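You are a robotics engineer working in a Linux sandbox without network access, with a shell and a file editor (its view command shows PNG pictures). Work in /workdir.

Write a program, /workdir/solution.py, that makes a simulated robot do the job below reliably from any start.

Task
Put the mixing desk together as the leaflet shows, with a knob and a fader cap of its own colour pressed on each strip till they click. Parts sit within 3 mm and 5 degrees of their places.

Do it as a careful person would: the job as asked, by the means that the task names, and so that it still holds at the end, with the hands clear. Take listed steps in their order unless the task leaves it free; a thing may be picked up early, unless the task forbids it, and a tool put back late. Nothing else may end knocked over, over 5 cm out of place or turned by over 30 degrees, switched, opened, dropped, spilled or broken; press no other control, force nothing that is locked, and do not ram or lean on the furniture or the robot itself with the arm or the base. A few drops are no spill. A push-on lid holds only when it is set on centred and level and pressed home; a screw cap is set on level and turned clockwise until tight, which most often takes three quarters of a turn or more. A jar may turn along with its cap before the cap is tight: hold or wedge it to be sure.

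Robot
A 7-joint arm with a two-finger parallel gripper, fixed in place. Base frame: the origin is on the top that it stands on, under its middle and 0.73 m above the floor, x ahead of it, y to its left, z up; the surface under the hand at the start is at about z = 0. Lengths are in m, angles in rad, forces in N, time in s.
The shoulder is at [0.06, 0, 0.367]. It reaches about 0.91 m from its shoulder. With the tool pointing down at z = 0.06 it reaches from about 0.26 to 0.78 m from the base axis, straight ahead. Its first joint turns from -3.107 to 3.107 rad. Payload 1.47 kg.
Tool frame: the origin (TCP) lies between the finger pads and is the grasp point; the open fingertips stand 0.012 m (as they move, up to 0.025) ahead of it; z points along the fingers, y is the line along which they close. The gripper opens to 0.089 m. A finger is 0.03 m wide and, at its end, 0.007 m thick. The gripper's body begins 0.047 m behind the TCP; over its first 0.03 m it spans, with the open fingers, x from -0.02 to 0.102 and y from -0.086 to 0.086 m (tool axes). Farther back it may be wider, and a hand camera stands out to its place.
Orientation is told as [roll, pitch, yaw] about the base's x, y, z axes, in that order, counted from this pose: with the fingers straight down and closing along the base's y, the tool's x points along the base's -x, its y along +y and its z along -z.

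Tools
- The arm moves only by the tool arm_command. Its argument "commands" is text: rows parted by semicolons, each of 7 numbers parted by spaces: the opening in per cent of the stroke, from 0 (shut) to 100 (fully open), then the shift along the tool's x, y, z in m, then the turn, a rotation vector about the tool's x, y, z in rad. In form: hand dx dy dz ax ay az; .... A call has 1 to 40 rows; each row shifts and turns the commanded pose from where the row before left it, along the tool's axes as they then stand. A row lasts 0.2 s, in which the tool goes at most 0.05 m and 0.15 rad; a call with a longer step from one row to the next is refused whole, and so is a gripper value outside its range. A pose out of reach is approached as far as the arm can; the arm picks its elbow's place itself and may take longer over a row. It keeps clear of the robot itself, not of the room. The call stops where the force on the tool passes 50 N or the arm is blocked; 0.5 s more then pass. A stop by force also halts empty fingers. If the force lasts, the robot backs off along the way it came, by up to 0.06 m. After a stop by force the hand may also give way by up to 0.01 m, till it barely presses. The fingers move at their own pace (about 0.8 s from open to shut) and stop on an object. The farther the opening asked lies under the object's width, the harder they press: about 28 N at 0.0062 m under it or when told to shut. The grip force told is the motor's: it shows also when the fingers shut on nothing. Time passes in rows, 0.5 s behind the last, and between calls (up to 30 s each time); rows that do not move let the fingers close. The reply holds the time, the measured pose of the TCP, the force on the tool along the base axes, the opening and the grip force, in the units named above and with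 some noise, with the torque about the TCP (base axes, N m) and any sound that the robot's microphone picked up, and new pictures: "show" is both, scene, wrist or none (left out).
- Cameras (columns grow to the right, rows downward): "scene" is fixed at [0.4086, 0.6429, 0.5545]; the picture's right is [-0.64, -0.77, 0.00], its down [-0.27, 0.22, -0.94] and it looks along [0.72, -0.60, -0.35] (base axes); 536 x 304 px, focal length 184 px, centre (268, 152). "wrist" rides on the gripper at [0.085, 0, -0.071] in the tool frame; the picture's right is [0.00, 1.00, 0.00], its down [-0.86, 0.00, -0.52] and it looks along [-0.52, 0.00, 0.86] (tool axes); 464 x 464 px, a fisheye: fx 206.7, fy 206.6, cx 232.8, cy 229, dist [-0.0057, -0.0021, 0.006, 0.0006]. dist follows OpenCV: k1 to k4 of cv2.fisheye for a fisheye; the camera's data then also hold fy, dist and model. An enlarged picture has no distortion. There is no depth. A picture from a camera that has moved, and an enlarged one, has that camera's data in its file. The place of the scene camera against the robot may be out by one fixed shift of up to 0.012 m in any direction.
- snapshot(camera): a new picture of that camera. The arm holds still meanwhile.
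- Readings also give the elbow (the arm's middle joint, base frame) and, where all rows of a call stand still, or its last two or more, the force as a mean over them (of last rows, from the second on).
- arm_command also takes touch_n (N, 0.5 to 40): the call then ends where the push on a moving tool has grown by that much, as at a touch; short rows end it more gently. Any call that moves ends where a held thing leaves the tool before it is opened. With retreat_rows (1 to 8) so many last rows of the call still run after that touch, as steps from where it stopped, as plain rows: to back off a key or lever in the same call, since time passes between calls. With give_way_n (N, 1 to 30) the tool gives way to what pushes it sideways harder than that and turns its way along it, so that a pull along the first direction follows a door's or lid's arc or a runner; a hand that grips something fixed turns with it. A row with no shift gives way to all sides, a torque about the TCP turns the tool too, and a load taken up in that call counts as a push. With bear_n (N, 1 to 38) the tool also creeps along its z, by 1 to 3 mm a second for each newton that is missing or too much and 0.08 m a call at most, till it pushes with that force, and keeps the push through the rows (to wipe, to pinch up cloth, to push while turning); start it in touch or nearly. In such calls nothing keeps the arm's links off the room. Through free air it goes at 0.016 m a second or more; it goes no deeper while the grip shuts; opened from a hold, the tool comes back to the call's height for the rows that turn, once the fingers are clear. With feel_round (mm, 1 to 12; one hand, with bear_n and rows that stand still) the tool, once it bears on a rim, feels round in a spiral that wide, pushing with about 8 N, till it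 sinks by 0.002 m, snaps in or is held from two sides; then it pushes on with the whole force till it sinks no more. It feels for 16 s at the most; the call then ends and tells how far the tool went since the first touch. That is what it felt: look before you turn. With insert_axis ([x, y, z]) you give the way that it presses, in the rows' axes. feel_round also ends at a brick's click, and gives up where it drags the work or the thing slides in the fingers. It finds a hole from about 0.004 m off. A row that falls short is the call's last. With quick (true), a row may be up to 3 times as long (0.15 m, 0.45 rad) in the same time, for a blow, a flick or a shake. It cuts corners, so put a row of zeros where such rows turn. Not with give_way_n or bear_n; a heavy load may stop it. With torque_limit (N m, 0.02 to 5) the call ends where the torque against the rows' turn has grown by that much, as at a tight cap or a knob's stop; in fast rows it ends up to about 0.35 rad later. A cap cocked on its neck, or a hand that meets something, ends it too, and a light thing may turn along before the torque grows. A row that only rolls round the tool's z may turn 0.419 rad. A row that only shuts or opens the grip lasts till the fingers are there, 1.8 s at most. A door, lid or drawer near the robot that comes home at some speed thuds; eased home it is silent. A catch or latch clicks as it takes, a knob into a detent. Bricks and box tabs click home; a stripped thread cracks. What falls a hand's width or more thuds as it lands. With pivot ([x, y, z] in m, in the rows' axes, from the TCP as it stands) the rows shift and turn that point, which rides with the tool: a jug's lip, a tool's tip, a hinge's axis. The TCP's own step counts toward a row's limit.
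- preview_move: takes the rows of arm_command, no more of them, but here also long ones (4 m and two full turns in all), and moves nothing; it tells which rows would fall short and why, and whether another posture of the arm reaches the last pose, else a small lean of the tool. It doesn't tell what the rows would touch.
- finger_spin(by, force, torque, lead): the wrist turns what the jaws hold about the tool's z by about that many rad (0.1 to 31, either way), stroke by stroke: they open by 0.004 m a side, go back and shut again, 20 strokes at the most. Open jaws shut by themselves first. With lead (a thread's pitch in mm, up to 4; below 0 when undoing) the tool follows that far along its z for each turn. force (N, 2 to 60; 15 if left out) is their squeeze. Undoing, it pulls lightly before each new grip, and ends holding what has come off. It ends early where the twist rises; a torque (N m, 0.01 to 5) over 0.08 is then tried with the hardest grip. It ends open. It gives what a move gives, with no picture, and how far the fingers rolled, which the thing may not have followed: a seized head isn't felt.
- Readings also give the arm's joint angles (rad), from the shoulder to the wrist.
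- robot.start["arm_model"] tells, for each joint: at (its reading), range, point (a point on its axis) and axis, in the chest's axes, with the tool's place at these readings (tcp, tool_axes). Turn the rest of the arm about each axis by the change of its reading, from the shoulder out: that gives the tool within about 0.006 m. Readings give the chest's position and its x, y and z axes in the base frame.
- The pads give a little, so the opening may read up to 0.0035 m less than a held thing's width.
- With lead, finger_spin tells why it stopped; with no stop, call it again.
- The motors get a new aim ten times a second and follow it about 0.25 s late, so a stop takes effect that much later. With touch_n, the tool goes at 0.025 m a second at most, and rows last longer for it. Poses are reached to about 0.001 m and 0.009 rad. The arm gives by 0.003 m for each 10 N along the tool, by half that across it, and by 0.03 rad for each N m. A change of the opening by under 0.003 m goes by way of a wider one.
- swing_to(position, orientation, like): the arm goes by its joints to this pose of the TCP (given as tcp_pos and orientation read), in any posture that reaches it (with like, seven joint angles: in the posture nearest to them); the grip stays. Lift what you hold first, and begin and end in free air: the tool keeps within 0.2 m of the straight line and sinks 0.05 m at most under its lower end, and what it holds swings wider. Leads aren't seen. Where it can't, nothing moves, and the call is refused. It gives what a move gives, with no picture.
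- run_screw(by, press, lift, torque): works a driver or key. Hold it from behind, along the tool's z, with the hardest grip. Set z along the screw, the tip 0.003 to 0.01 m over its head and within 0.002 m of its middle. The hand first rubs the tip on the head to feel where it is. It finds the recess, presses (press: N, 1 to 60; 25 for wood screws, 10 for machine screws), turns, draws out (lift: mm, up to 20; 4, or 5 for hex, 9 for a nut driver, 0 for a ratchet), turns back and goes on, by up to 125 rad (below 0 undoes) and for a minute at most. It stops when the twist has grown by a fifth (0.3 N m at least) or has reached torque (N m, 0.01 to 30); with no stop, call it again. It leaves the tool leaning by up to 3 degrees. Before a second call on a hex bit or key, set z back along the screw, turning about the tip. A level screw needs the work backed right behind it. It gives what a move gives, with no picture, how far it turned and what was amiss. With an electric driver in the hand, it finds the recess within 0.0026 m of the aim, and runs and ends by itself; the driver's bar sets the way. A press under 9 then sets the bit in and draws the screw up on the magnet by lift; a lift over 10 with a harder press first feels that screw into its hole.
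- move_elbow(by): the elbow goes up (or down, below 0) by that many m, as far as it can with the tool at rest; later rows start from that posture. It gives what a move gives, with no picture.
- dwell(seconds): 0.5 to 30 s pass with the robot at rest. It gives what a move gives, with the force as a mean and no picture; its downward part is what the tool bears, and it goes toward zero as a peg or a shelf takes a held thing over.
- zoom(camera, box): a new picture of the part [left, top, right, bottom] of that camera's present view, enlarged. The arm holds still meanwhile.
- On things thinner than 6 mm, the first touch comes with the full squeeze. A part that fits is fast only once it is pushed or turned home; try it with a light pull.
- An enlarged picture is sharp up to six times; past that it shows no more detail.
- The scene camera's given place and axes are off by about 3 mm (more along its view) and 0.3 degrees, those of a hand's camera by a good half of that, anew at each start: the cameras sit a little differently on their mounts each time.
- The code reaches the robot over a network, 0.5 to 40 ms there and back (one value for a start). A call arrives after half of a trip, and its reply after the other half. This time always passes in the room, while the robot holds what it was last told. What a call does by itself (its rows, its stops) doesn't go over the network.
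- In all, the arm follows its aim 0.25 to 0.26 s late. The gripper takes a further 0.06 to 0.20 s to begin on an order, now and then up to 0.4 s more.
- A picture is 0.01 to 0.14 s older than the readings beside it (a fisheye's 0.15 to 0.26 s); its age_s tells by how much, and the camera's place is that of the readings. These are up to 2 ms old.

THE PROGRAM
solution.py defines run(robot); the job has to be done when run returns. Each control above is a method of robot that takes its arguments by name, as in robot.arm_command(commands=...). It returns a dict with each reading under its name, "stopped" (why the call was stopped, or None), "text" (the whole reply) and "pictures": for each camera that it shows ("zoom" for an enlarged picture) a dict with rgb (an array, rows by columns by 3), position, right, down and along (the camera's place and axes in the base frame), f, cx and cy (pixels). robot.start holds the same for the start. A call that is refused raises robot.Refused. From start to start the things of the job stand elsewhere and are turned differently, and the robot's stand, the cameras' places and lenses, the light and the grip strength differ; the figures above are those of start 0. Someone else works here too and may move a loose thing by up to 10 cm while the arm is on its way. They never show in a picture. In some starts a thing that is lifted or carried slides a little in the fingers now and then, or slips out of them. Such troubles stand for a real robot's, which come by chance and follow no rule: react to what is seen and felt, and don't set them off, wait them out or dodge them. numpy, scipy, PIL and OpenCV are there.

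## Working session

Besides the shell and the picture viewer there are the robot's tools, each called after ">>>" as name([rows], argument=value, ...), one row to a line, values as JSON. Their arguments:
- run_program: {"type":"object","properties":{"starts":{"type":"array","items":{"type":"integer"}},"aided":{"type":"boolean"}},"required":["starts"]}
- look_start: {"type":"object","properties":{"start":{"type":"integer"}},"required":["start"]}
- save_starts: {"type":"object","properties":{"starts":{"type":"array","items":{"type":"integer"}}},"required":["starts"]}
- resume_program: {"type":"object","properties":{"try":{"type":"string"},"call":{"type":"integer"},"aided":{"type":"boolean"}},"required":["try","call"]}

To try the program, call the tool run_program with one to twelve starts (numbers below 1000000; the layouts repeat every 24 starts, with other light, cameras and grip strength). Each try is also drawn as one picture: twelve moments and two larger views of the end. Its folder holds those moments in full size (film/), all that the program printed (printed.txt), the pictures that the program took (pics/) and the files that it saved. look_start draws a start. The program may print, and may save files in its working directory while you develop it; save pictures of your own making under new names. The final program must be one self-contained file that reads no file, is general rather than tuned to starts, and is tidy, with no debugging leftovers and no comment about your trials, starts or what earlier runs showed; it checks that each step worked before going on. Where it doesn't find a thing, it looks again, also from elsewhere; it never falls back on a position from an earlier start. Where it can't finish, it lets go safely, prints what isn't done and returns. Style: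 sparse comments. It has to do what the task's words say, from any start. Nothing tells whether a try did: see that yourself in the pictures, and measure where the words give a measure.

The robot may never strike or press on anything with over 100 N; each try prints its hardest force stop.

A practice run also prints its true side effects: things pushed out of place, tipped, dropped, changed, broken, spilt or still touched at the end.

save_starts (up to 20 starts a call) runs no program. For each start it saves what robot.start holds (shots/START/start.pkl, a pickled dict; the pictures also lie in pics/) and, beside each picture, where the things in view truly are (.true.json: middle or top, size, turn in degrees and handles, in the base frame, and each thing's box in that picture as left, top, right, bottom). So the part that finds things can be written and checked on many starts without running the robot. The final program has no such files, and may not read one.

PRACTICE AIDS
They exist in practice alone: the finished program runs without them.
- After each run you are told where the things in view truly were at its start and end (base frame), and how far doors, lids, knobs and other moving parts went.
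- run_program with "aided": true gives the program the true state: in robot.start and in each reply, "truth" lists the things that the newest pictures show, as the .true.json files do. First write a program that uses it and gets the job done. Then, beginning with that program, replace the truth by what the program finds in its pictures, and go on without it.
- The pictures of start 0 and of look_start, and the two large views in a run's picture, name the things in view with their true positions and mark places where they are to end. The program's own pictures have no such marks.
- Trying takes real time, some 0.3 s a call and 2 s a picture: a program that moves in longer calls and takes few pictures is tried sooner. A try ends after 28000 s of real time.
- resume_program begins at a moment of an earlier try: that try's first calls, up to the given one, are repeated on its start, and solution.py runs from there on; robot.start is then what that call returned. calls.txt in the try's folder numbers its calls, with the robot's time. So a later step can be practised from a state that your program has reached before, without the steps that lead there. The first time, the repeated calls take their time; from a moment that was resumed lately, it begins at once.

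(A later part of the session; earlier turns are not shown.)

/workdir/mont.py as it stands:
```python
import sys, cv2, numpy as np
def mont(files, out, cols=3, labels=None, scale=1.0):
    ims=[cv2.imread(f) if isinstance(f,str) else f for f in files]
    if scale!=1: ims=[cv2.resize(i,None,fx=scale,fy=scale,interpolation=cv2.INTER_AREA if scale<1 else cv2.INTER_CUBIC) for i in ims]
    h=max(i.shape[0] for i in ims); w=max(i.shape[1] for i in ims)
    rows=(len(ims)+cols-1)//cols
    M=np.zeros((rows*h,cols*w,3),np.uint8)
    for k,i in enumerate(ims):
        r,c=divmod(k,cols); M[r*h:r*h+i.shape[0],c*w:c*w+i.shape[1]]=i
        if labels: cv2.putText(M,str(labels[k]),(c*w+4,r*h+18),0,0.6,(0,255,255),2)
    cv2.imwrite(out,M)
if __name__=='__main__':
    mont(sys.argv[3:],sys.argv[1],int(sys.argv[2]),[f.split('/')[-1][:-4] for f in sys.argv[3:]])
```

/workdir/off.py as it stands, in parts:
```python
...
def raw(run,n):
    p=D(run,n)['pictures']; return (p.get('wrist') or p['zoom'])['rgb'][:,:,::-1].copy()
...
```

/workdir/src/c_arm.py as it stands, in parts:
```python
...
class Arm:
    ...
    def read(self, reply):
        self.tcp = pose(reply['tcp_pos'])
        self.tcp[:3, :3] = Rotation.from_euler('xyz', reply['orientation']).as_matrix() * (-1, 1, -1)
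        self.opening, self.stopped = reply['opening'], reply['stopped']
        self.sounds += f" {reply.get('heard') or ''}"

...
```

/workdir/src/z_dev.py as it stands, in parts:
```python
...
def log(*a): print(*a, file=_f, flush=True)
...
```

>>> run_program(starts=[79,55,8,32], aided=true)

```text
start 79: the program ran to its end; ended at 449 s after 329 calls; force stops 0; side effects: none; picture: runs/026_start79/film.png
truly, at the start (base frame, m): blue channel strip middle [0.505, -0.46, 0.032], turned 90.0 degrees; green channel strip middle [0.505, -0.375, 0.032], turned 90.0 degrees; red channel strip middle [0.505, 0.13, 0.032], turned 90.0 degrees; yellow gain knob middle [0.662, -0.375, 0.02], turned 90.0 degrees; red gain knob middle [0.662, -0.435, 0.02], turned 90.0 degrees; green gain knob middle [0.662, -0.315, 0.02], turned 90.0 degrees; yellow fader cap middle [0.662, 0.105, 0.02], turned 90.0 degrees; mixing desk leaflet middle [0.567, -0.099, 0.069], turned 156.0 degrees; small mixing desk frame middle [0.53, -0.165, 0.028], turned 90.0 degrees; mixer kit board middle [0.55, -0.165, 0.006], turned 90.0 degrees
truly, at the end (base frame, m): blue channel strip middle [0.53, -0.132, 0.044], turned 90.0 degrees; green channel strip middle [0.531, -0.065, 0.044], turned 90.0 degrees; yellow channel strip middle [0.531, -0.263, 0.044], turned 90.0 degrees; red channel strip middle [0.53, -0.198, 0.044], turned 90.0 degrees; yellow gain knob middle [0.493, -0.263, 0.065], turned 90.0 degrees; red gain knob middle [0.492, -0.198, 0.065], turned 90.0 degrees; blue gain knob middle [0.492, -0.132, 0.065], turned 90.0 degrees; green gain knob middle [0.493, -0.065, 0.065], turned 90.0 degrees; yellow fader cap middle [0.565, -0.263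, 0.065], turned 90.0 degrees; red fader cap middle [0.564, -0.198, 0.065], turned 91.0 degrees; blue fader cap middle [0.564, -0.132, 0.065], turned 90.0 degrees; green fader cap middle [0.565, -0.065, 0.065], turned 90.0 degrees; small mixing desk frame middle [0.53, -0.165, 0.028], turned 90.0 degrees; mixer kit board middle [0.55, -0.165, 0.006], turned 90.0 degrees; mixing desk leaflet middle [0.261, -0.285, 0.133], turned 90.0 degrees
truly, parts that move: cable reeler supply drum turns from 0 (shut) to 360 (open) degrees: 0 at the start, 0 to 0 on the way, 0 at the end
The mixing desk is complete.

start 55: the program ran to its end; ended at 573 s after 416 calls; force stops 0; side effects: none; picture: runs/026_start55/film.png
truly, at the start (base frame, m): blue channel strip middle [0.505, -0.46, 0.032], turned 90.0 degrees; green channel strip middle [0.505, -0.375, 0.032], turned 90.0 degrees; yellow channel strip middle [0.505, 0.045, 0.032], turned 90.0 degrees; red channel strip middle [0.505, 0.13, 0.032], turned 90.0 degrees; yellow gain knob middle [0.662, -0.375, 0.02], turned 90.0 degrees; red gain knob middle [0.662, -0.435, 0.02], turned 90.0 degrees; green gain knob middle [0.662, -0.315, 0.02], turned 90.0 degrees; yellow fader cap middle [0.662, 0.105, 0.02], turned 90.0 degrees; red fader cap middle [0.662, 0.045, 0.02], turned 90.0 degrees; mixing desk leaflet middle [0.567, -0.099, 0.069], turned 156.0 degrees; small mixing desk frame middle [0.53, -0.165, 0.028], turned 90.0 degrees; mixer kit board middle [0.55, -0.165, 0.006], turned 90.0 degrees
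truly, at the end (base frame, m): blue channel strip middle [0.53, -0.133, 0.044], turned 90.0 degrees; green channel strip middle [0.53, -0.067, 0.044], turned 90.0 degrees; yellow channel strip middle [0.53, -0.265, 0.044], turned 90.0 degrees; red channel strip middle [0.529, -0.199, 0.044], turned 90.0 degrees; yellow gain knob middle [0.492, -0.265, 0.065], turned 90.0 degrees; red gain knob middle [0.491, -0.199, 0.065], turned 90.0 degrees; blue gain knob middle [0.492, -0.133, 0.065], turned 90.0 degrees; green gain knob middle [0.492, -0.067, 0.065], turned 90.0 degrees; yellow fader cap middle [0.564, -0.265, 0.065], turned 90.0 degrees; red fader cap middle [0.563, -0.199, 0.065], turned 90.0 degrees; blue fader cap middle [0.564, -0.133, 0.065], turned 91.0 degrees; green fader cap middle [0.564, -0.067, 0.065], turned 91.0 degrees; small mixing desk frame middle [0.53, -0.165, 0.028], turned 90.0 degrees; mixer kit board middle [0.55, -0.165, 0.006], turned 90.0 degrees; mixing desk leaflet middle [0.253, -0.284, 0.133], turned 90.0 degrees
truly, parts that move: cable reeler crank turns from 0 (shut) to 360 (open) degrees: 0 at the start, 0 to 0 on the way, 0 at the end; cable reeler supply drum turns from 0 (shut) to 360 (open) degrees: 0 at the start, 0 to 0 on the way, 0 at the end
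Trouble: the yellow knob has shifted in the fingers
Trouble: the red knob has shifted in the fingers
Trouble: the green knob has shifted in the fingers
The mixing desk is complete.

start 8: the program ran to its end; ended at 508 s after 359 calls; force stops 0; side effects: none; picture: runs/026_start8/film.png
truly, at the start (base frame, m): blue channel strip middle [0.505, -0.46, 0.032], turned 90.0 degrees; green channel strip middle [0.505, -0.375, 0.032], turned 90.0 degrees; yellow channel strip middle [0.505, 0.045, 0.032], turned 90.0 degrees; red channel strip middle [0.499, 0.137, 0.032], turned 85.0 degrees; yellow gain knob middle [0.662, -0.375, 0.02], turned 90.0 degrees; red gain knob middle [0.662, -0.435, 0.02], turned 90.0 degrees; yellow fader cap middle [0.662, 0.105, 0.02], turned 90.0 degrees; flight case left latch middle [0.212, 0.517, -0.015], turned to 0.0 degrees (shut 0.0, open 70.0)
truly, at the end (base frame, m): blue channel strip middle [0.531, -0.132, 0.044], turned 90.0 degrees; green channel strip middle [0.531, -0.066, 0.044], turned 90.0 degrees; yellow channel strip middle [0.53, -0.264, 0.044], turned 90.0 degrees; red channel strip middle [0.53, -0.199, 0.044], turned 90.0 degrees; yellow gain knob middle [0.492, -0.264, 0.065], turned 90.0 degrees; red gain knob middle [0.492, -0.199, 0.065], turned 90.0 degrees; blue gain knob middle [0.493, -0.132, 0.065], turned 90.0 degrees; green gain knob middle [0.493, -0.066, 0.065], turned 90.0 degrees; yellow fader cap middle [0.564, -0.264, 0.065], turned 90.0 degrees; red fader cap middle [0.564, -0.199, 0.065], turned 90.0 degrees; blue fader cap middle [0.565, -0.132, 0.065], turned 90.0 degrees; green fader cap middle [0.565, -0.066, 0.065], turned 91.0 degrees; small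 mixing desk frame middle [0.53, -0.165, 0.028], turned 90.0 degrees; mixer kit board middle [0.55, -0.165, 0.006], turned 90.0 degrees; mixing desk leaflet middle [0.259, -0.259, 0.133], turned 90.0 degrees
truly, parts that move: flight case left latch turns from 0 (shut) to 70 (open) degrees: 0 at the start, 0 to 0 on the way, 0 at the end; cable reeler supply drum turns from 0 (shut) to 360 (open) degrees: 0 at the start, 0 to 0 on the way, 0 at the end
Trouble: the blue knob has shifted in the fingers
Trouble: the blue knob has shifted in the fingers
The mixing desk is complete.

start 32: the program ran to its end; ended at 652 s after 511 calls; force stops 0; side effects: none; picture: runs/026_start32/film.png
truly, at the start (base frame, m): blue channel strip middle [0.505, -0.46, 0.032], turned 90.0 degrees; green channel strip middle [0.505, -0.375, 0.032], turned 90.0 degrees; yellow channel strip middle [0.505, 0.045, 0.032], turned 90.0 degrees; red channel strip middle [0.499, 0.137, 0.032], turned 85.0 degrees; yellow gain knob middle [0.662, -0.375, 0.02], turned 90.0 degrees; red gain knob middle [0.662, -0.435, 0.02], turned 90.0 degrees; yellow fader cap middle [0.662, 0.105, 0.02], turned 90.0 degrees; red fader cap middle [0.662, 0.045, 0.02], turned 90.0 degrees
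truly, at the end (base frame, m): blue channel strip middle [0.531, -0.133, 0.044], turned 90.0 degrees; green channel strip middle [0.53, -0.066, 0.044], turned 90.0 degrees; yellow channel strip middle [0.53, -0.264, 0.044], turned 90.0 degrees; red channel strip middle [0.53, -0.198, 0.044], turned 90.0 degrees; yellow gain knob middle [0.492, -0.264, 0.065], turned 90.0 degrees; red gain knob middle [0.492, -0.198, 0.065], turned 90.0 degrees; blue gain knob middle [0.608, -0.213, 0.05], turned 73.0 degrees; green gain knob middle [0.492, -0.066, 0.065], turned 90.0 degrees; yellow fader cap middle [0.564, -0.264, 0.065], turned 89.0 degrees; red fader cap middle [0.564, -0.198, 0.065], turned 90.0 degrees; blue fader cap middle [0.565, -0.133, 0.065], turned 90.0 degrees; green fader cap middle [0.564, -0.065, 0.065], turned 90.0 degrees; small mixing desk frame middle [0.53, -0.165, 0.028], turned 90.0 degrees; mixer kit board middle [0.55, -0.165, 0.006], turned 90.0 degrees; mixing desk leaflet middle [0.257, -0.259, 0.133], turned 90.0 degrees
truly, parts that move: cable reeler crank turns from 0 (shut) to 360 (open) degrees: 0 at the start, 0 to 0 on the way, 0 at the end
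Trouble: a move fell short (stopped in row 8: the held thing left the tool; the commanded pose is now the measured one)
Trouble: the blue knob was not found
Trouble: the blue knob was not found
Trouble: the blue knob was not found
Trouble: the blue knob was not found
Trouble: the blue knob was not found
Not fitted: blue knob
```

```bash
cd /workdir; for s in 55 8; do grep -B9 "TROUBLE" runs/026_start$s/log.txt | grep -v "^   #.*arm_command" | cut -c1-230; done; echo; grep -B12 -A22 -m1 "TROUBLE" runs/026_start32/log.txt | cut -c1-230
```

```text
   #144 zoom {'camera': 'wrist', 'box': [195, 227, 272, 305]}
gripped [-0.36 -0.7   0.02  0.05  0.13  0.  ] 0.9347826086956522 [  0.11  -1.05 -11.38   0.19  -0.03   0.08] ([0.662, -0.376, 0.021], 90.0, 1)
   #147 zoom {'camera': 'wrist', 'box': [164, 150, 310, 296]}
aim [-0.03 -0.25 -0.18 -0.    0.    0.  ] 0.45 [ 530.5  -265.62   56.92   -0.01   -0.02   -0.06] 1.0 ([0.494, -0.263, 0.104], 90.0, 0) est [ 493.86 -263.43  113.45]
TROUBLE the yellow knob has shifted in the fingers ([0.494, -0.263, 0.104], 90.0, 0)
--
   #200 zoom {'camera': 'wrist', 'box': [195, 229, 272, 307]}
gripped [-0.27 -1.04 -0.11 -0.01  0.13  0.  ] 0.967391304347826 [ -0.44  -1.07 -13.31  -0.23  10.02  -0.34] ([0.662, -0.436, 0.021], 90.0, 1)
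   #203 zoom {'camera': 'wrist', 'box': [166, 161, 302, 297]}
aim [-0.01 -0.39 -0.26 -0.    0.    0.  ] 0.4 [ 530.44 -199.47   56.53    0.01    0.01   -0.09] 1.0 ([0.494, -0.199, 0.098], 90.0, 1) est [ 493.42 -199.64  107.05]
TROUBLE the red knob has shifted in the fingers ([0.494, -0.199, 0.098], 90.0, 1)
--
   #285 zoom {'camera': 'wrist', 'box': [195, 227, 272, 304]}
gripped [-0.62 -0.69 -0.32 -0.03  0.18  0.  ] 0.9130434782608695 [ -0.01  -0.94 -11.74   0.18   0.21  -0.05] ([0.662, -0.316, 0.02], 90.0, 0)
   #288 zoom {'camera': 'wrist', 'box': [159, 151, 304, 296]}
aim [-0.02 -0.    3.51 -0.   -0.   -0.  ] 0.3 [530.61 -67.42  56.63   0.01   0.01   0.12] 1.0 ([0.495, -0.069, 0.104], 90.0, 0) est [493.7  -69.11 116.37]
TROUBLE the green knob has shifted in the fingers ([0.495, -0.069, 0.104], 90.0, 0)
close [ 660.34 -255.64   29.79    0.01    0.12   -0.05] 0.9245283018867925 ([0.662, -0.255, 0.02], 90.0, 0)
   #189 zoom {'camera': 'wrist', 'box': [194, 228, 272, 306]}
gripped [-0.64 -0.26 -0.24  0.02  0.14 -0.  ] 0.8936170212765957 [  0.    -0.75 -11.45   0.26   0.26   0.1 ] ([0.662, -0.255, 0.02], 90.0, 0)
   #192 zoom {'camera': 'wrist', 'box': [159, 152, 305, 297]}
aim [ 0.   -0.27  0.16 -0.    0.    0.  ] 0.42 [ 529.39 -132.56   56.53   -0.     -0.01   -0.  ] 1.0 ([0.493, -0.133, 0.101], 90.0, 0) est [ 490.96 -132.69  109.9 ]
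TROUBLE the blue knob has shifted in the fingers ([0.493, -0.133, 0.101], 90.0, 0)
--
   #216 zoom {'camera': 'wrist', 'box': [194, 227, 272, 305]}
gripped [-0.96 -1.12 -0.17  0.11  0.15 -0.  ] 0.9215686274509803 [  0.02  -0.53 -11.75  -0.17  -0.36  -0.1 ] ([0.663, -0.256, 0.021], 90.0, 0)
   #219 zoom {'camera': 'wrist', 'box': [159, 152, 304, 297]}
aim [-0.02 -0.2   0.13 -0.    0.    0.  ] 0.35 [ 528.92 -132.47   56.54   -0.     -0.01    0.03] 1.0 ([0.494, -0.133, 0.1], 90.0, 0) est [ 492.12 -133.06  108.98]
TROUBLE the blue knob has shifted in the fingers ([0.494, -0.133, 0.1], 90.0, 0)

cand knob [ 661.45 -255.25] [ 661.63 -255.     29.65   -0.01    0.04    0.11] 0.92 ([0.662, -0.255, 0.02], 90.0, 0)
grasp (np.float64(-2.0), Grasp(yaw=0, lean=0, along=0, width=np.float64(0.0414)), np.float64(0.00847976544777162))
   #179 arm_command [ 661.4 -255.3   84. ] [ -0.11  -0.06 179.68] F [0.8, 0.2, 0.3] T [0.0, 0.01, -0.01] op 0.0411 {'touch_n': 5.0}  
   #180 zoom {'camera': 'wrist', 'box': [193, 192, 270, 269]}
close [ 660.9  -255.43   29.76   -0.04    0.12    0.11] 0.8867924528301887 ([0.662, -0.255, 0.02], 90.0, 0)
   #181 arm_command [ 661.5 -254.6   42.3] [   0.4     0.   -179.79] F [-0.3, -0.6, 1.3] T [-0.01, 0.0, 0.0] op 0.0411 {'touch_n': 5.0}  
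   #182 arm_command [ 660.6 -255.1   41.2] [  -0.06   -0.23 -179.79] F [0.1, 0.3, 0.6] T [0.02, 0.04, 0.0] op 0.0411   
   #183 arm_command [ 660.9 -255.7   41.3] [  -0.06   -0.23 -179.79] F [-0.3, 0.2, 0.5] T [0.02, 0.01, 0.02] op 0.022   
   #184 zoom {'camera': 'wrist', 'box': [193, 228, 270, 305]}
gripped [-0.67 -0.13 -0.34 -0.07  0.14 -0.  ] 0.8490566037735849 [ -0.61   0.13 -11.88  -0.16   0.04  -0.1 ] ([0.662, -0.256, 0.021], 90.0, 1)
   #185 arm_command [ 661.3 -255.4  122.7] [  -0.06   -0.23 -179.79] F [-0.1, 0.0, 0.5] T [0.01, 0.04, 0.01] op 0.022   
   #186 arm_command [ 546.9 -172.4  121.9] [  -0.23   -0.17 -179.68] F [-0.1, 1.3, -0.5] T [-0.12, 0.0, 0.03] op 0.0  stopped in row 8: the held thing left the tool; the commanded pose is now the measured one 
TROUBLE a move fell short (stopped in row 8: the held thing left the tool; the commanded pose is now the measured one) ([0.608, -0.213, 0.05], 73.0, 0)
   #187 snapshot {'camera': 'wrist'}
   #188 arm_command [ 546.9 -173.   180.1] [  -0.11   -0.17 -179.79] F [0.1, -0.1, 0.0] T [0.02, -0.02, 0.0] op 0.0   
   #189 arm_command [ 546.8 -170.9  299.4] [  -0.23   -0.4  -179.79] F [0.0, 1.0, -0.5] T [0.01, -0.03, 0.02] op 0.0888   
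   #190 arm_command [ 550.3 -166.   300.6] [   0.17    0.4  -179.68] F [-0.1, 0.4, 0.2] T [-0.03, -0.01, -0.02] op 0.0888   
   #191 snapshot {'camera': 'wrist'}
   #192 zoom {'camera': 'wrist', 'box': [133, 82, 330, 280]}
frame [ 529.94 -164.76   41.99   -0.01   -0.01    0.08] 0.9451219512195121
   #193 arm_command [ 550.2 -226.6  300. ] [  0.     0.   179.79] F [-0.4, -0.4, -1.0] T [0.01, 0.0, -0.02] op 0.0888   
   #194 snapshot {'camera': 'wrist'}
   #195 arm_command [ 549.4 -104.   300.3] [  0.     0.   179.79] F [-1.1, 0.0, 0.6] T [-0.01, 0.0, 0.03] op 0.0888   
   #196 snapshot {'camera': 'wrist'}
lead red [133.55 214.23  12.96  23.37  16.39]
lead yellow [132.19 272.65  15.24  25.13  15.3 ]
lead green [133.2   91.13  15.61  23.04  17.46]
lead green [ 132.55 -154.01    7.75   22.06   19.46]
lead blue [ 79.36 -48.84  50.53  27.75  20.59]
lead blue [133.12 151.75  16.89  25.87  19.48]
after ([0.608, -0.213, 0.05], 73.0, 0)
===== blue knob
   #197 arm_command [661.9 -12.3 178.8] [   0.      0.   -179.68] F [0.4, 0.4, -0.8] T [-0.02, -0.03, -0.02] op 0.0888   
   #198 zoom {'camera': 'wrist', 'box': [195, 149, 273, 227]}
cand knob [661.76 -15.42] [664.43 -16.12  29.6   -0.01  -0.     0.08] 0.24 ([0.608, -0.213, 0.05], 73.0, 0)
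```

View /workdir/runs/026_start32/film.png

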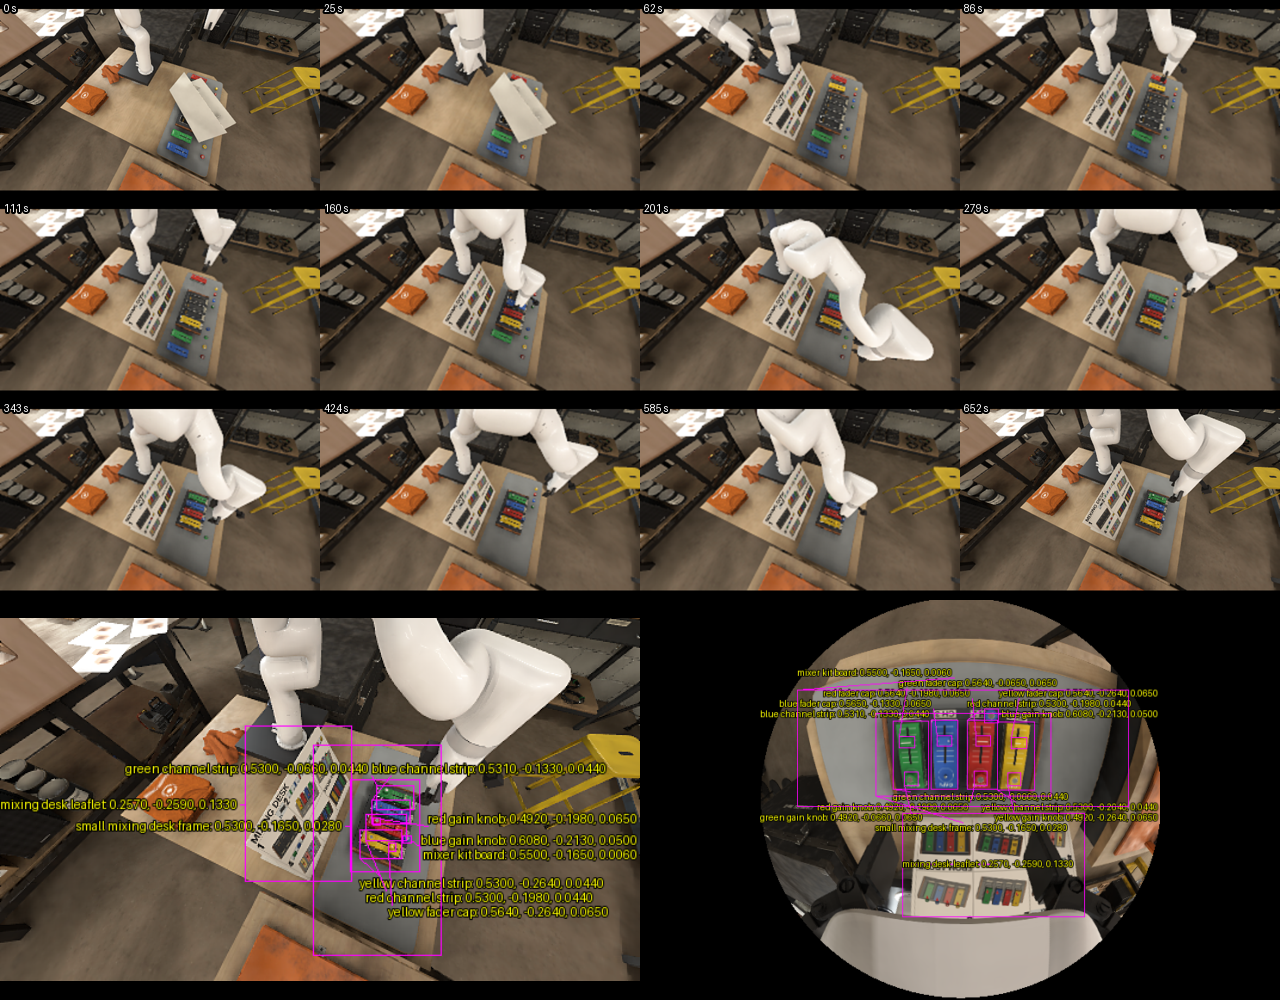

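```bash
cd /workdir; python3 - <<'E'
import glob,re,numpy as np
np.set_printoptions(precision=2,suppress=True,linewidth=220)
def arr(s): return np.array([float(x) for x in s.split()])
for r in sorted(glob.glob('runs/018_*')+glob.glob('runs/026_*')+glob.glob('runs/017_*')):
    L=open(r+'/log.txt').read().split('\n'); ys=[]; m=None; sc=[]; part=None
    for l in L:
        if l.startswith('====='): part=l.split()[2]
        if l.startswith('mount'): m=arr(re.findall(r'\[([^\]]*)\]',l)[0])
        if l.startswith('gripped'): ys.append(arr(re.findall(r'\[([^\]]*)\]',l)[1])[1])
        if l.startswith('aim') and part=='knob': sc.append(float(l.split(']')[1].split()[0]))
    print(r[5:],m,'y',np.array(ys[:12]),'knob min',min(sc,default=0))
E
```

```text
017_start13 [-2.07  1.49  1.45 -0.17  0.27 -0.01] y [-0.62 -0.68 -0.67 -0.46 -0.83 -0.78 -0.6  -0.84 -1.03 -1.28 -0.83 -1.18] knob min 1.0
017_start14 [-0.69 -1.39 -0.61 -0.2  -0.02  0.01] y [] knob min 0
017_start15 [ 0.25  2.01  0.16  0.18 -0.05 -0.01] y [-0.36  0.06 -0.43 -0.29 -0.45 -0.33 -0.41 -0.35 -0.67 -0.95 -0.9  -0.76] knob min 1.0
017_start2 [ 1.11 -0.71 -4.65 -0.12  0.39  0.01] y [1.12 1.21 1.24 1.5  1.38 1.31 0.78 1.26 1.51 1.21 1.51 1.17] knob min 0.98
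017_start20 [-1.4   0.75  0.21  0.29  0.15 -0.01] y [-0.32 -0.26 -0.32 -0.39 -0.44 -0.43 -0.25 -0.33 -1.04 -0.6  -0.6  -0.45] knob min 1.0
017_start22 [-0.14  1.99 -0.77  0.3  -0.04 -0.01] y [-0.83 -0.66 -0.75 -0.71 -1.03 -1.05 -1.03 -0.92 -1.27 -1.53 -1.37 -1.22] knob min 1.0
017_start23 [-3.03  2.86 -1.88  0.07  0.47 -0.01] y [-1.12 -1.22 -1.25 -0.84 -0.98] knob min 1.0
017_start24 [-0.27  0.38 -0.83 -0.08  0.12 -0.01] y [ 0.14  0.34  0.04  0.31  0.37 -0.14  0.25  0.55 -0.2   0.61] knob min 0.98
017_start25 [-0.69 -0.2  -1.45  0.1  -0.02  0.  ] y [ 0.03  0.09  0.04  0.4   0.01 -0.16 -0.01 -0.02  0.29  0.19  0.17 -0.36] knob min 1.0
017_start29 [-1.38  0.64  1.72  0.04  0.09 -0.01] y [0.39 0.04 0.38 0.13 0.21 0.17 0.38 0.14 0.58 0.24 0.71 0.51] knob min 1.0
017_start6 [-1.42  0.52  1.46 -0.08  0.14 -0.  ] y [-0.39 -0.84 -0.54 -0.49 -0.72 -0.64 -0.68 -0.53 -0.79 -0.78 -1.06 -1.02] knob min 1.0
017_start9 [-2.93  3.08  0.03  0.5   0.12 -0.01] y [-0.78 -0.56 -0.36 -0.7  -0.56 -0.87 -0.63 -0.77 -0.25 -1.21 -1.21 -0.84] knob min 1.0
018_start14 [-1.66 -2.11 -0.97 -0.26  0.1   0.01] y [-0.24 -0.33 -0.31 -0.2  -0.6  -0.46 -0.24 -0.63 -0.76 -0.74 -0.77 -0.94] knob min 0.95
018_start23 [-2.35  2.29 -1.87 -0.05  0.39 -0.  ] y [-0.62 -1.02 -0.71 -1.02 -0.48 -0.94 -0.94 -0.68 -1.04 -0.73 -1.4  -1.22] knob min 1.0
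018_start34 [-3.    1.05 -0.99  0.02 -0.09 -0.  ] y [0.88 0.9  0.91 0.82 0.67 0.48 0.31 0.49 0.67 0.96 1.1  0.79] knob min 1.0
018_start35 [ 0.66  1.61 -0.92 -0.13 -0.01 -0.  ] y [-0.01  0.1  -0.14  0.06 -0.36 -0.2  -0.28 -0.09 -0.74 -0.51 -0.45 -0.66] knob min 1.0
018_start36 [-2.92  0.18 -0.86 -0.33 -0.05 -0.  ] y [-0.22 -0.16 -0.42 -0.59 -0.35 -0.35 -0.43  0.12 -0.81 -0.78  0.04 -0.69] knob min 1.0
018_start37 [-0.3   0.53 -4.45  0.01  0.32 -0.  ] y [ 0.13  0.04  0.28 -0.01 -0.13 -0.31 -0.03  0.27 -0.85] knob min 1.0
018_start38 [ 0.22  1.05  0.57 -0.04  0.01 -0.01] y [0.75 0.47 0.41 0.54 0.63 0.12 0.47 0.63 0.94 0.9  0.83 0.7 ] knob min 0.95
018_start40 [-2.94  1.94  1.1  -0.17  0.3  -0.01] y [-0.52 -0.11 -0.19 -0.14 -0.58 -0.51 -0.38 -0.32 -1.   -0.83 -0.79 -0.9 ] knob min 0.57
018_start42 [ 0.27  0.89  0.59  0.11 -0.01 -0.  ] y [-1.49 -1.31 -1.41 -1.36 -1.47 -1.14 -1.38 -1.55 -1.49 -1.92 -1.66 -1.54] knob min 1.0
018_start44 [-2.06  0.15 -0.86 -0.04  0.31 -0.  ] y [-0.59 -0.2  -0.37 -0.31 -0.51 -0.39 -0.46 -0.39 -0.55 -0.53 -0.6  -0.91] knob min 1.0
026_start32 [-2.71  0.57  1.9   0.11  0.27 -0.01] y [ 0.07 -0.14 -0.12 -0.04 -0.1  -0.31  0.13 -0.05 -0.59 -0.78  0.32 -0.72] knob min 1.0
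026_start55 [-1.72  1.55 -2.08  0.08  0.06 -0.01] y [-0.81 -0.66 -1.25 -0.8  -1.05 -1.33 -1.07 -0.91 -0.95 -0.94 -0.85 -1.36] knob min 0.3
026_start79 [ 0.18  2.4  -0.69 -0.06 -0.14 -0.01] y [ 0.49 -0.01  0.2   0.22  0.19  0.18 -0.07  0.11  0.72  0.46 -0.46 -0.39] knob min 0.95
026_start8 [-3.05 -1.11  1.45 -0.01 -0.07  0.  ] y [-0.59 -0.7  -0.66 -0.61 -0.74 -0.54 -0.75 -0.53 -0.76 -0.6  -1.25 -1.08] knob min 0.35
```

```bash
cd /workdir; grep -n "mount" -B9 runs/026_start55/log.txt | cut -c1-200; python3 - <<'E'
from off import *
ims=[raw('026_start55',n) for n in (144,147,203)]+[raw('026_start8',192),raw('026_start32',187),raw('026_start32',192)]
mont(ims,'v/a.png',3)
E
```

```text
37-leaflet ['yrbg', 'yrbg', 'yrbg', 'yrbg', 'yrbg', 'yrbg']
38-   #35 arm_command [ 531.9 -165.8  299.2] [  0.     0.   179.91] F [-0.1, 0.1, 1.0] T [0.01, 0.02, -0.02] op 0.0885   
39-   #36 zoom {'camera': 'wrist', 'box': [132, 69, 332, 270]}
40-   #37 arm_command [ 530.  -167.4  149. ] [  0.23  -0.11 119.69] F [-0.1, 0.1, -0.3] T [-0.01, -0.01, 0.0] op 0.0885   
41-   #38 zoom {'camera': 'wrist', 'box': [96, 13, 405, 322]}
42-   #39 arm_command [ 533.1 -164.8  151.5] [   0.11   -0.17 -120.09] F [0.2, 0.8, -1.0] T [0.01, 0.01, 0.0] op 0.0885   
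43-   #40 zoom {'camera': 'wrist', 'box': [57, 12, 367, 322]}
44-   #41 arm_command [ 532.5 -165.4  129.5] [ -0.4    0.11 180.02] F [0.0, 0.6, -0.2] T [-0.02, 0.0, 0.01] op 0.0885   
45-   #42 zoom {'camera': 'wrist', 'box': [79, 53, 388, 362]}
46:mount [-1.72  1.55 -2.08  0.08  0.06 -0.01] [ 530.27 -165.87   42.      0.      0.     -0.13]
```

View /workdir/v/a.png

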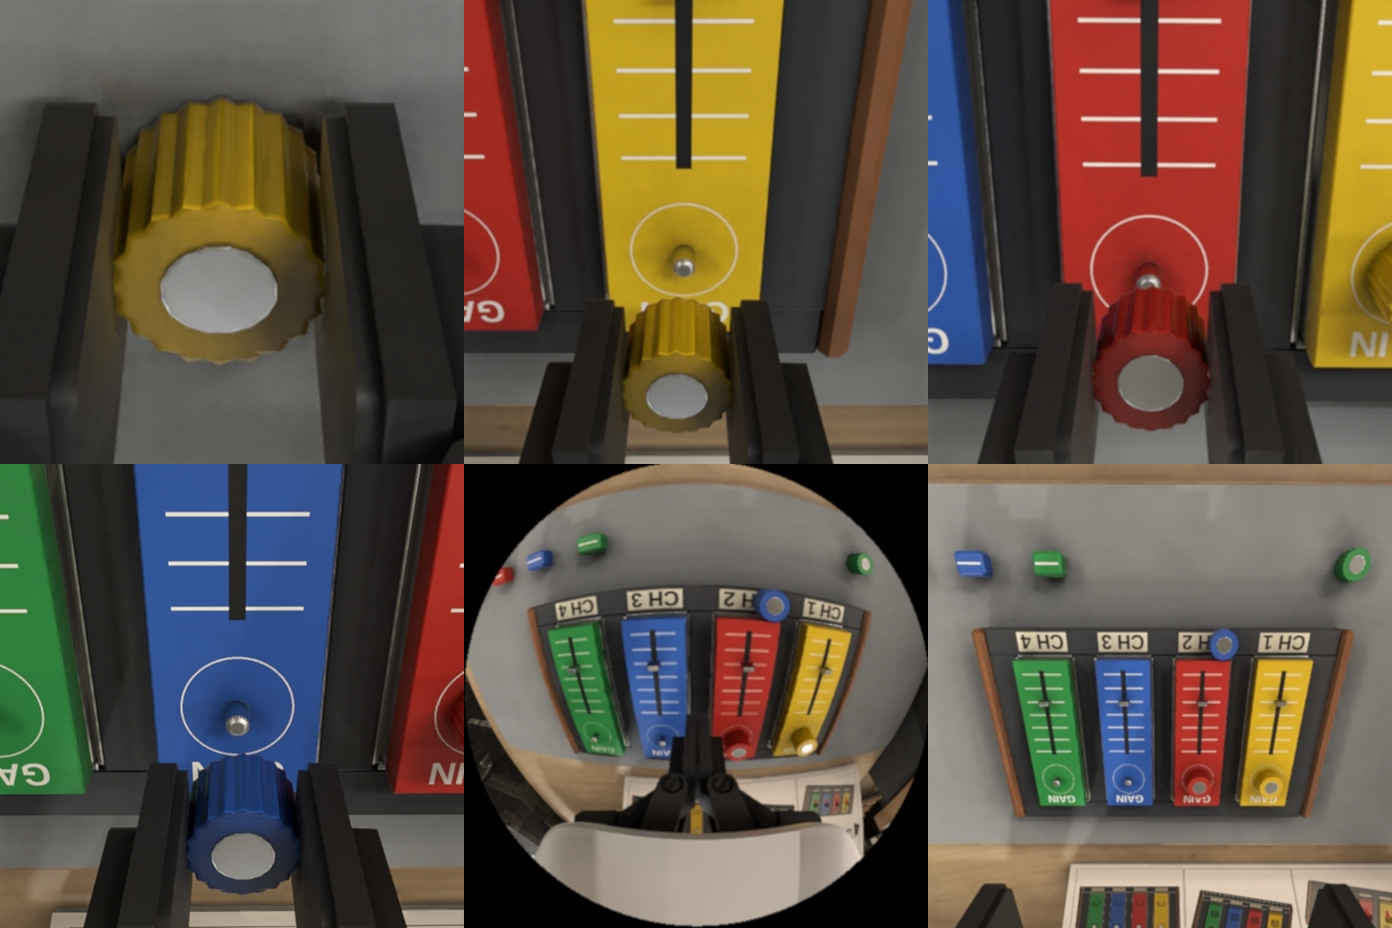

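```bash
cd /workdir; for f in $(grep -l "held thing left" runs/*/log.txt); do echo "== $f"; grep -B2 -A1 "held thing left" $f | cut -c1-210; done; ls runs | grep -cE "^0(1[1-8]|26)_"
```

```text
== runs/013_start9/log.txt
   #35 arm_command [506.4  46.5  56.5] [  0.23   0.   179.79] F [-1.4, 1.0, 0.2] op 0.044   
held [  0.17   0.12 -12.2    0.23  -0.     0.24]
   #36 arm_command [505.6  45.8 130.5] [  0.17   0.29 179.79] F [-0.2, -0.4, -0.5] op 0.0002  stopped in row 3: the held thing left the tool
TROUBLE a move was stopped: stopped in row 3: the held thing left the tool
   #37 snapshot {'camera': 'wrist'}
== runs/017_start9/log.txt
gripped [ 0.13 -0.25  0.22 -0.01  0.03  0.15] 0.6875 [  0.23  -0.25 -11.76   0.29   0.08  -0.1 ] ([0.662, 0.105, 0.02], 90.0, 0)
   #208 arm_command [660.1 104.2 120.9] [   0.29    0.   -179.62] F [-0.4, 1.5, -0.3] T [-0.01, 0.0, -0.01] op 0.0001   
   #209 arm_command [660.6 102.4 120. ] [   0.52   -0.11 -179.79] F [0.8, -1.6, 0.1] T [0.13, 0.0, 0.03] op 0.0001  stopped in row 1: the held thing left the tool; the commanded pose is now the measured one 
TROUBLE a move fell short (stopped in row 1: the held thing left the tool; the commanded pose is now the measured one) ([0.661, 0.105, 0.02], 90.0, 0)
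   #210 snapshot {'camera': 'wrist'}
== runs/018_start34/log.txt
   #102 zoom {'camera': 'wrist', 'box': [113, 115, 348, 350]}
gripped [ 0.59  0.82  0.16  0.    0.02 -0.01] 0.9545454545454546 [  0.56   0.82 -11.64  -0.4   -0.1   -0.12] ((0, 0, 0), 0, 0)
   #103 arm_command [ 552.7 -421.2  136.4] [ -0.23  -0.11 180.02] F [0.1, -0.8, -0.2] T [0.02, 0.05, 0.0] op 0.0  stopped in row 4: the held thing left the tool; the commanded pose is now the measured one 
TROUBLE a move fell short (stopped in row 4: the held thing left the tool; the commanded pose is now the measured one) ((0, 0, 0), 0, 0)
   #104 snapshot {'camera': 'wrist'}
== runs/018_start44/log.txt
   #70 zoom {'camera': 'wrist', 'box': [115, 116, 351, 351]}
gripped [-0.18 -0.37  0.14  0.    0.01  0.26] 0.9545454545454546 [ -0.77  -0.37 -11.33  -0.28   0.31  -0.11] ((0, 0, 0), 0, 0)
   #71 arm_command [ 504.3 -461.4  136.5] [  -0.17    0.29 -179.51] F [-0.2, 0.3, -0.5] T [-0.01, 0.03, -0.02] op 0.0  stopped in row 4: the held thing left the tool; the commanded pose is now the measured one 
TROUBLE a move fell short (stopped in row 4: the held thing left the tool; the commanded pose is now the measured one) ((0, 0, 0), 0, 0)
   #72 snapshot {'camera': 'wrist'}
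--
gripped [ 0.05 -0.91  0.37  0.03  0.    0.09] 0.9482758620689655 [ -0.02  -0.91 -11.    -0.08   0.02  -0.03] ((0, 0, 0), 0, 0)
   #278 arm_command [659.9 -15.  120.6] [  -0.11   -0.23 -179.79] F [0.0, 0.0, -0.8] T [0.01, -0.03, -0.01] op 0.0048   
   #279 arm_command [648.7 -32.2 122.6] [   0.     -0.11 -180.02] F [0.6, -1.0, -0.1] T [0.1, 0.04, -0.01] op 0.0001  stopped in row 3: the held thing left the tool; the commanded pose is now the measured one 
TROUBLE a move fell short (stopped in row 3: the held thing left the tool; the commanded pose is now the measured one) ((0, 0, 0), 0, 0)
   #280 snapshot {'camera': 'wrist'}
== runs/026_start32/log.txt
gripped [-0.67 -0.13 -0.34 -0.07  0.14 -0.  ] 0.8490566037735849 [ -0.61   0.13 -11.88  -0.16   0.04  -0.1 ] ([0.662, -0.256, 0.021], 90.0, 1)
   #185 arm_command [ 661.3 -255.4  122.7] [  -0.06   -0.23 -179.79] F [-0.1, 0.0, 0.5] T [0.01, 0.04, 0.01] op 0.022   
   #186 arm_command [ 546.9 -172.4  121.9] [  -0.23   -0.17 -179.68] F [-0.1, 1.3, -0.5] T [-0.12, 0.0, 0.03] op 0.0  stopped in row 8: the held thing left the tool; the commanded pose is now the measured one 
TROUBLE a move fell short (stopped in row 8: the held thing left the tool; the commanded pose is now the measured one) ([0.608, -0.213, 0.05], 73.0, 0)
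   #187 snapshot {'camera': 'wrist'}
49
```

```bash
cd /workdir; grep -h "^felt" runs/026_start79/log.txt | head -8 | cut -c1-200; python3 - <<'E'
import glob,re,numpy as np
Z={'s':[],'k':[]}
for f in glob.glob('runs/018_*/log.txt')+glob.glob('runs/026_*/log.txt')+glob.glob('runs/017_*/log.txt'):
    for l in open(f):
        if l.startswith('lead'):
            v=[float(x) for x in re.findall(r'\[([^\]]*)\]',l)[0].split()]
            Z['s' if v[3]>70 else 'k'].append(v)
for k,v in Z.items():
    v=np.array(v); print(k,len(v),np.percentile(v[:,2],[0,1,10,50,90,99,100]), 'size',np.percentile(v[:,3],[0,50,100]),np.percentile(v[:,4],[0,50,100]))
    print(v[(v[:,2]>(42 if k=='s' else 30))][:12])
E
cat src/stage1.py; nproc
```

```text
felt [-0.51  0.43  0.63]   stopped in row 12: the force on the tool changed by as much as was asked; the commanded po
felt [ 0.55 -0.13  0.83]   stopped in row 12: the force on the tool changed by as much as was asked; the commanded po
felt [-0.71 -0.2   0.78]   stopped in row 12: the force on the tool changed by as much as was asked; the commanded po
felt [0.49 0.44 0.26]   stopped in row 13: the force on the tool changed by as much as was asked; the commanded po
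felt [ 0.89 -0.23  6.76]   stopped in row 4: the force on the tool changed by as much as was asked; the commanded pos
felt [-0.01 -0.23 -1.44]   snap stopped in row 2: it sank and bears again, or is held from two sides; the commanded pose i
felt [ 0.1  -0.75 -0.19]  snap stopped in row 8: the force on the tool changed by as much as was asked; the commanded pos
felt [ 0.1  -0.75 -0.19]  snap stopped in row 8: the force on the tool changed by as much as was asked; the commanded pos
s 184 [27.54   28.5102 32.914  37.655  44.008  53.4395 54.82  ] size [131.01  135.775 142.12 ] [47.37  56.495 74.11 ]
[[-2.2960e+01  2.1001e+02  4.2450e+01  1.3298e+02  5.3890e+01]
 [-2.2320e+01 -2.0795e+02  4.4090e+01  1.3240e+02  5.8520e+01]
 [-2.1750e+01  2.1018e+02  4.2340e+01  1.3277e+02  5.4100e+01]
 [-2.2160e+01 -2.0681e+02  4.4050e+01  1.3303e+02  5.8540e+01]
 [-2.3120e+01  2.1133e+02  4.2550e+01  1.3398e+02  5.3680e+01]
 [-2.3320e+01 -2.0834e+02  4.2810e+01  1.3379e+02  5.8060e+01]
 [-2.2450e+01 -2.0880e+02  4.2660e+01  1.3378e+02  5.8580e+01]
 [-2.1860e+01  2.0967e+02  4.3910e+01  1.3231e+02  5.3390e+01]
 [-1.6400e+00 -1.0035e+02  4.9020e+01  1.3912e+02  5.5540e+01]
 [ 6.0000e-02 -9.8570e+01  5.1110e+01  1.4074e+02  5.4900e+01]
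 [-1.8110e+01 -2.0873e+02  4.2080e+01  1.3467e+02  6.0110e+01]
 [-9.2000e-01 -9.8400e+01  5.0880e+01  1.3728e+02  5.1280e+01]]
k 605 [-9.64   -5.2752  4.472  14.65   20.758  49.8268 52.77  ] size [16.72 24.68 35.27] [ 7.45 17.89 24.67]
[[ 79.36 -48.84  50.53  27.75  20.59]
 [ 80.19 -48.41  52.31  27.8   20.61]
 [ 79.8  -46.76  44.93  24.92  20.83]
 [ 83.08 -56.06  37.13  27.87  20.32]
 [ 79.01 -49.55  46.98  28.93  20.5 ]
 [ 79.76 -49.69  47.65  27.95  20.7 ]
 [ 79.46 -46.58  44.8   23.29  20.8 ]
 [ 80.65 -54.56  40.81  30.33  18.83]
 [ 81.67 -49.49  52.77  27.87  20.04]
 [ 80.89 -50.24  50.7   29.11  20.18]
 [ 80.16 -50.39  49.51  24.45  20.5 ]
 [ 82.77 -50.18  49.1   29.74  16.87]]

def carry(job, part, colour, x, y, yaw=0, drop=0.0, pre=None):
    """stage: put a part at frame-relative x, y"""
    arm = job.arm
    held = job.pick(part, colour)
    T = at_height(job.frame @ flat((x, y, 0), yaw * DEG), BOARD + part.height + drop)
    if pre is not None: T = T @ pre
    arm.travel(at_height(T, max(CLEAR + part.height, T[2, 3])) @ inv(held))
    if drop: arm.go(T @ inv(held))
    else: arm.feel(shift(z=-2 * MM) @ T @ inv(held))
    arm.grip(arm.opening + (30 if drop else 5) * MM); job.in_hand = None
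    arm.go(at_height(arm.tcp, max(HIGH, arm.tcp[2, 3])))

def shove(job, colour, way):
    arm = job.arm
    T = job.find(STRIP, colour)
    tool = tool_for(STRIP, T @ shift(POSTS[CAP.name]), Grasp(90, 0, 0, 0), -1.5 * MM)
    arm.width = 0.024; arm.travel(at_height(tool, HIGH)); arm.lower(shift(z=15 * MM) @ tool); arm.lower(tool); arm.grip(0)
    arm.move(shift(z=1.5 * MM) @ pose(way) @ arm.tcp, step=5 * MM, touch_n=10); arm.grip(0.024)
    arm.go(at_height(arm.tcp, HIGH)); arm.look()
    print('shoved', colour, show(T)[:2], way, tru(colour, STRIP))
2
```

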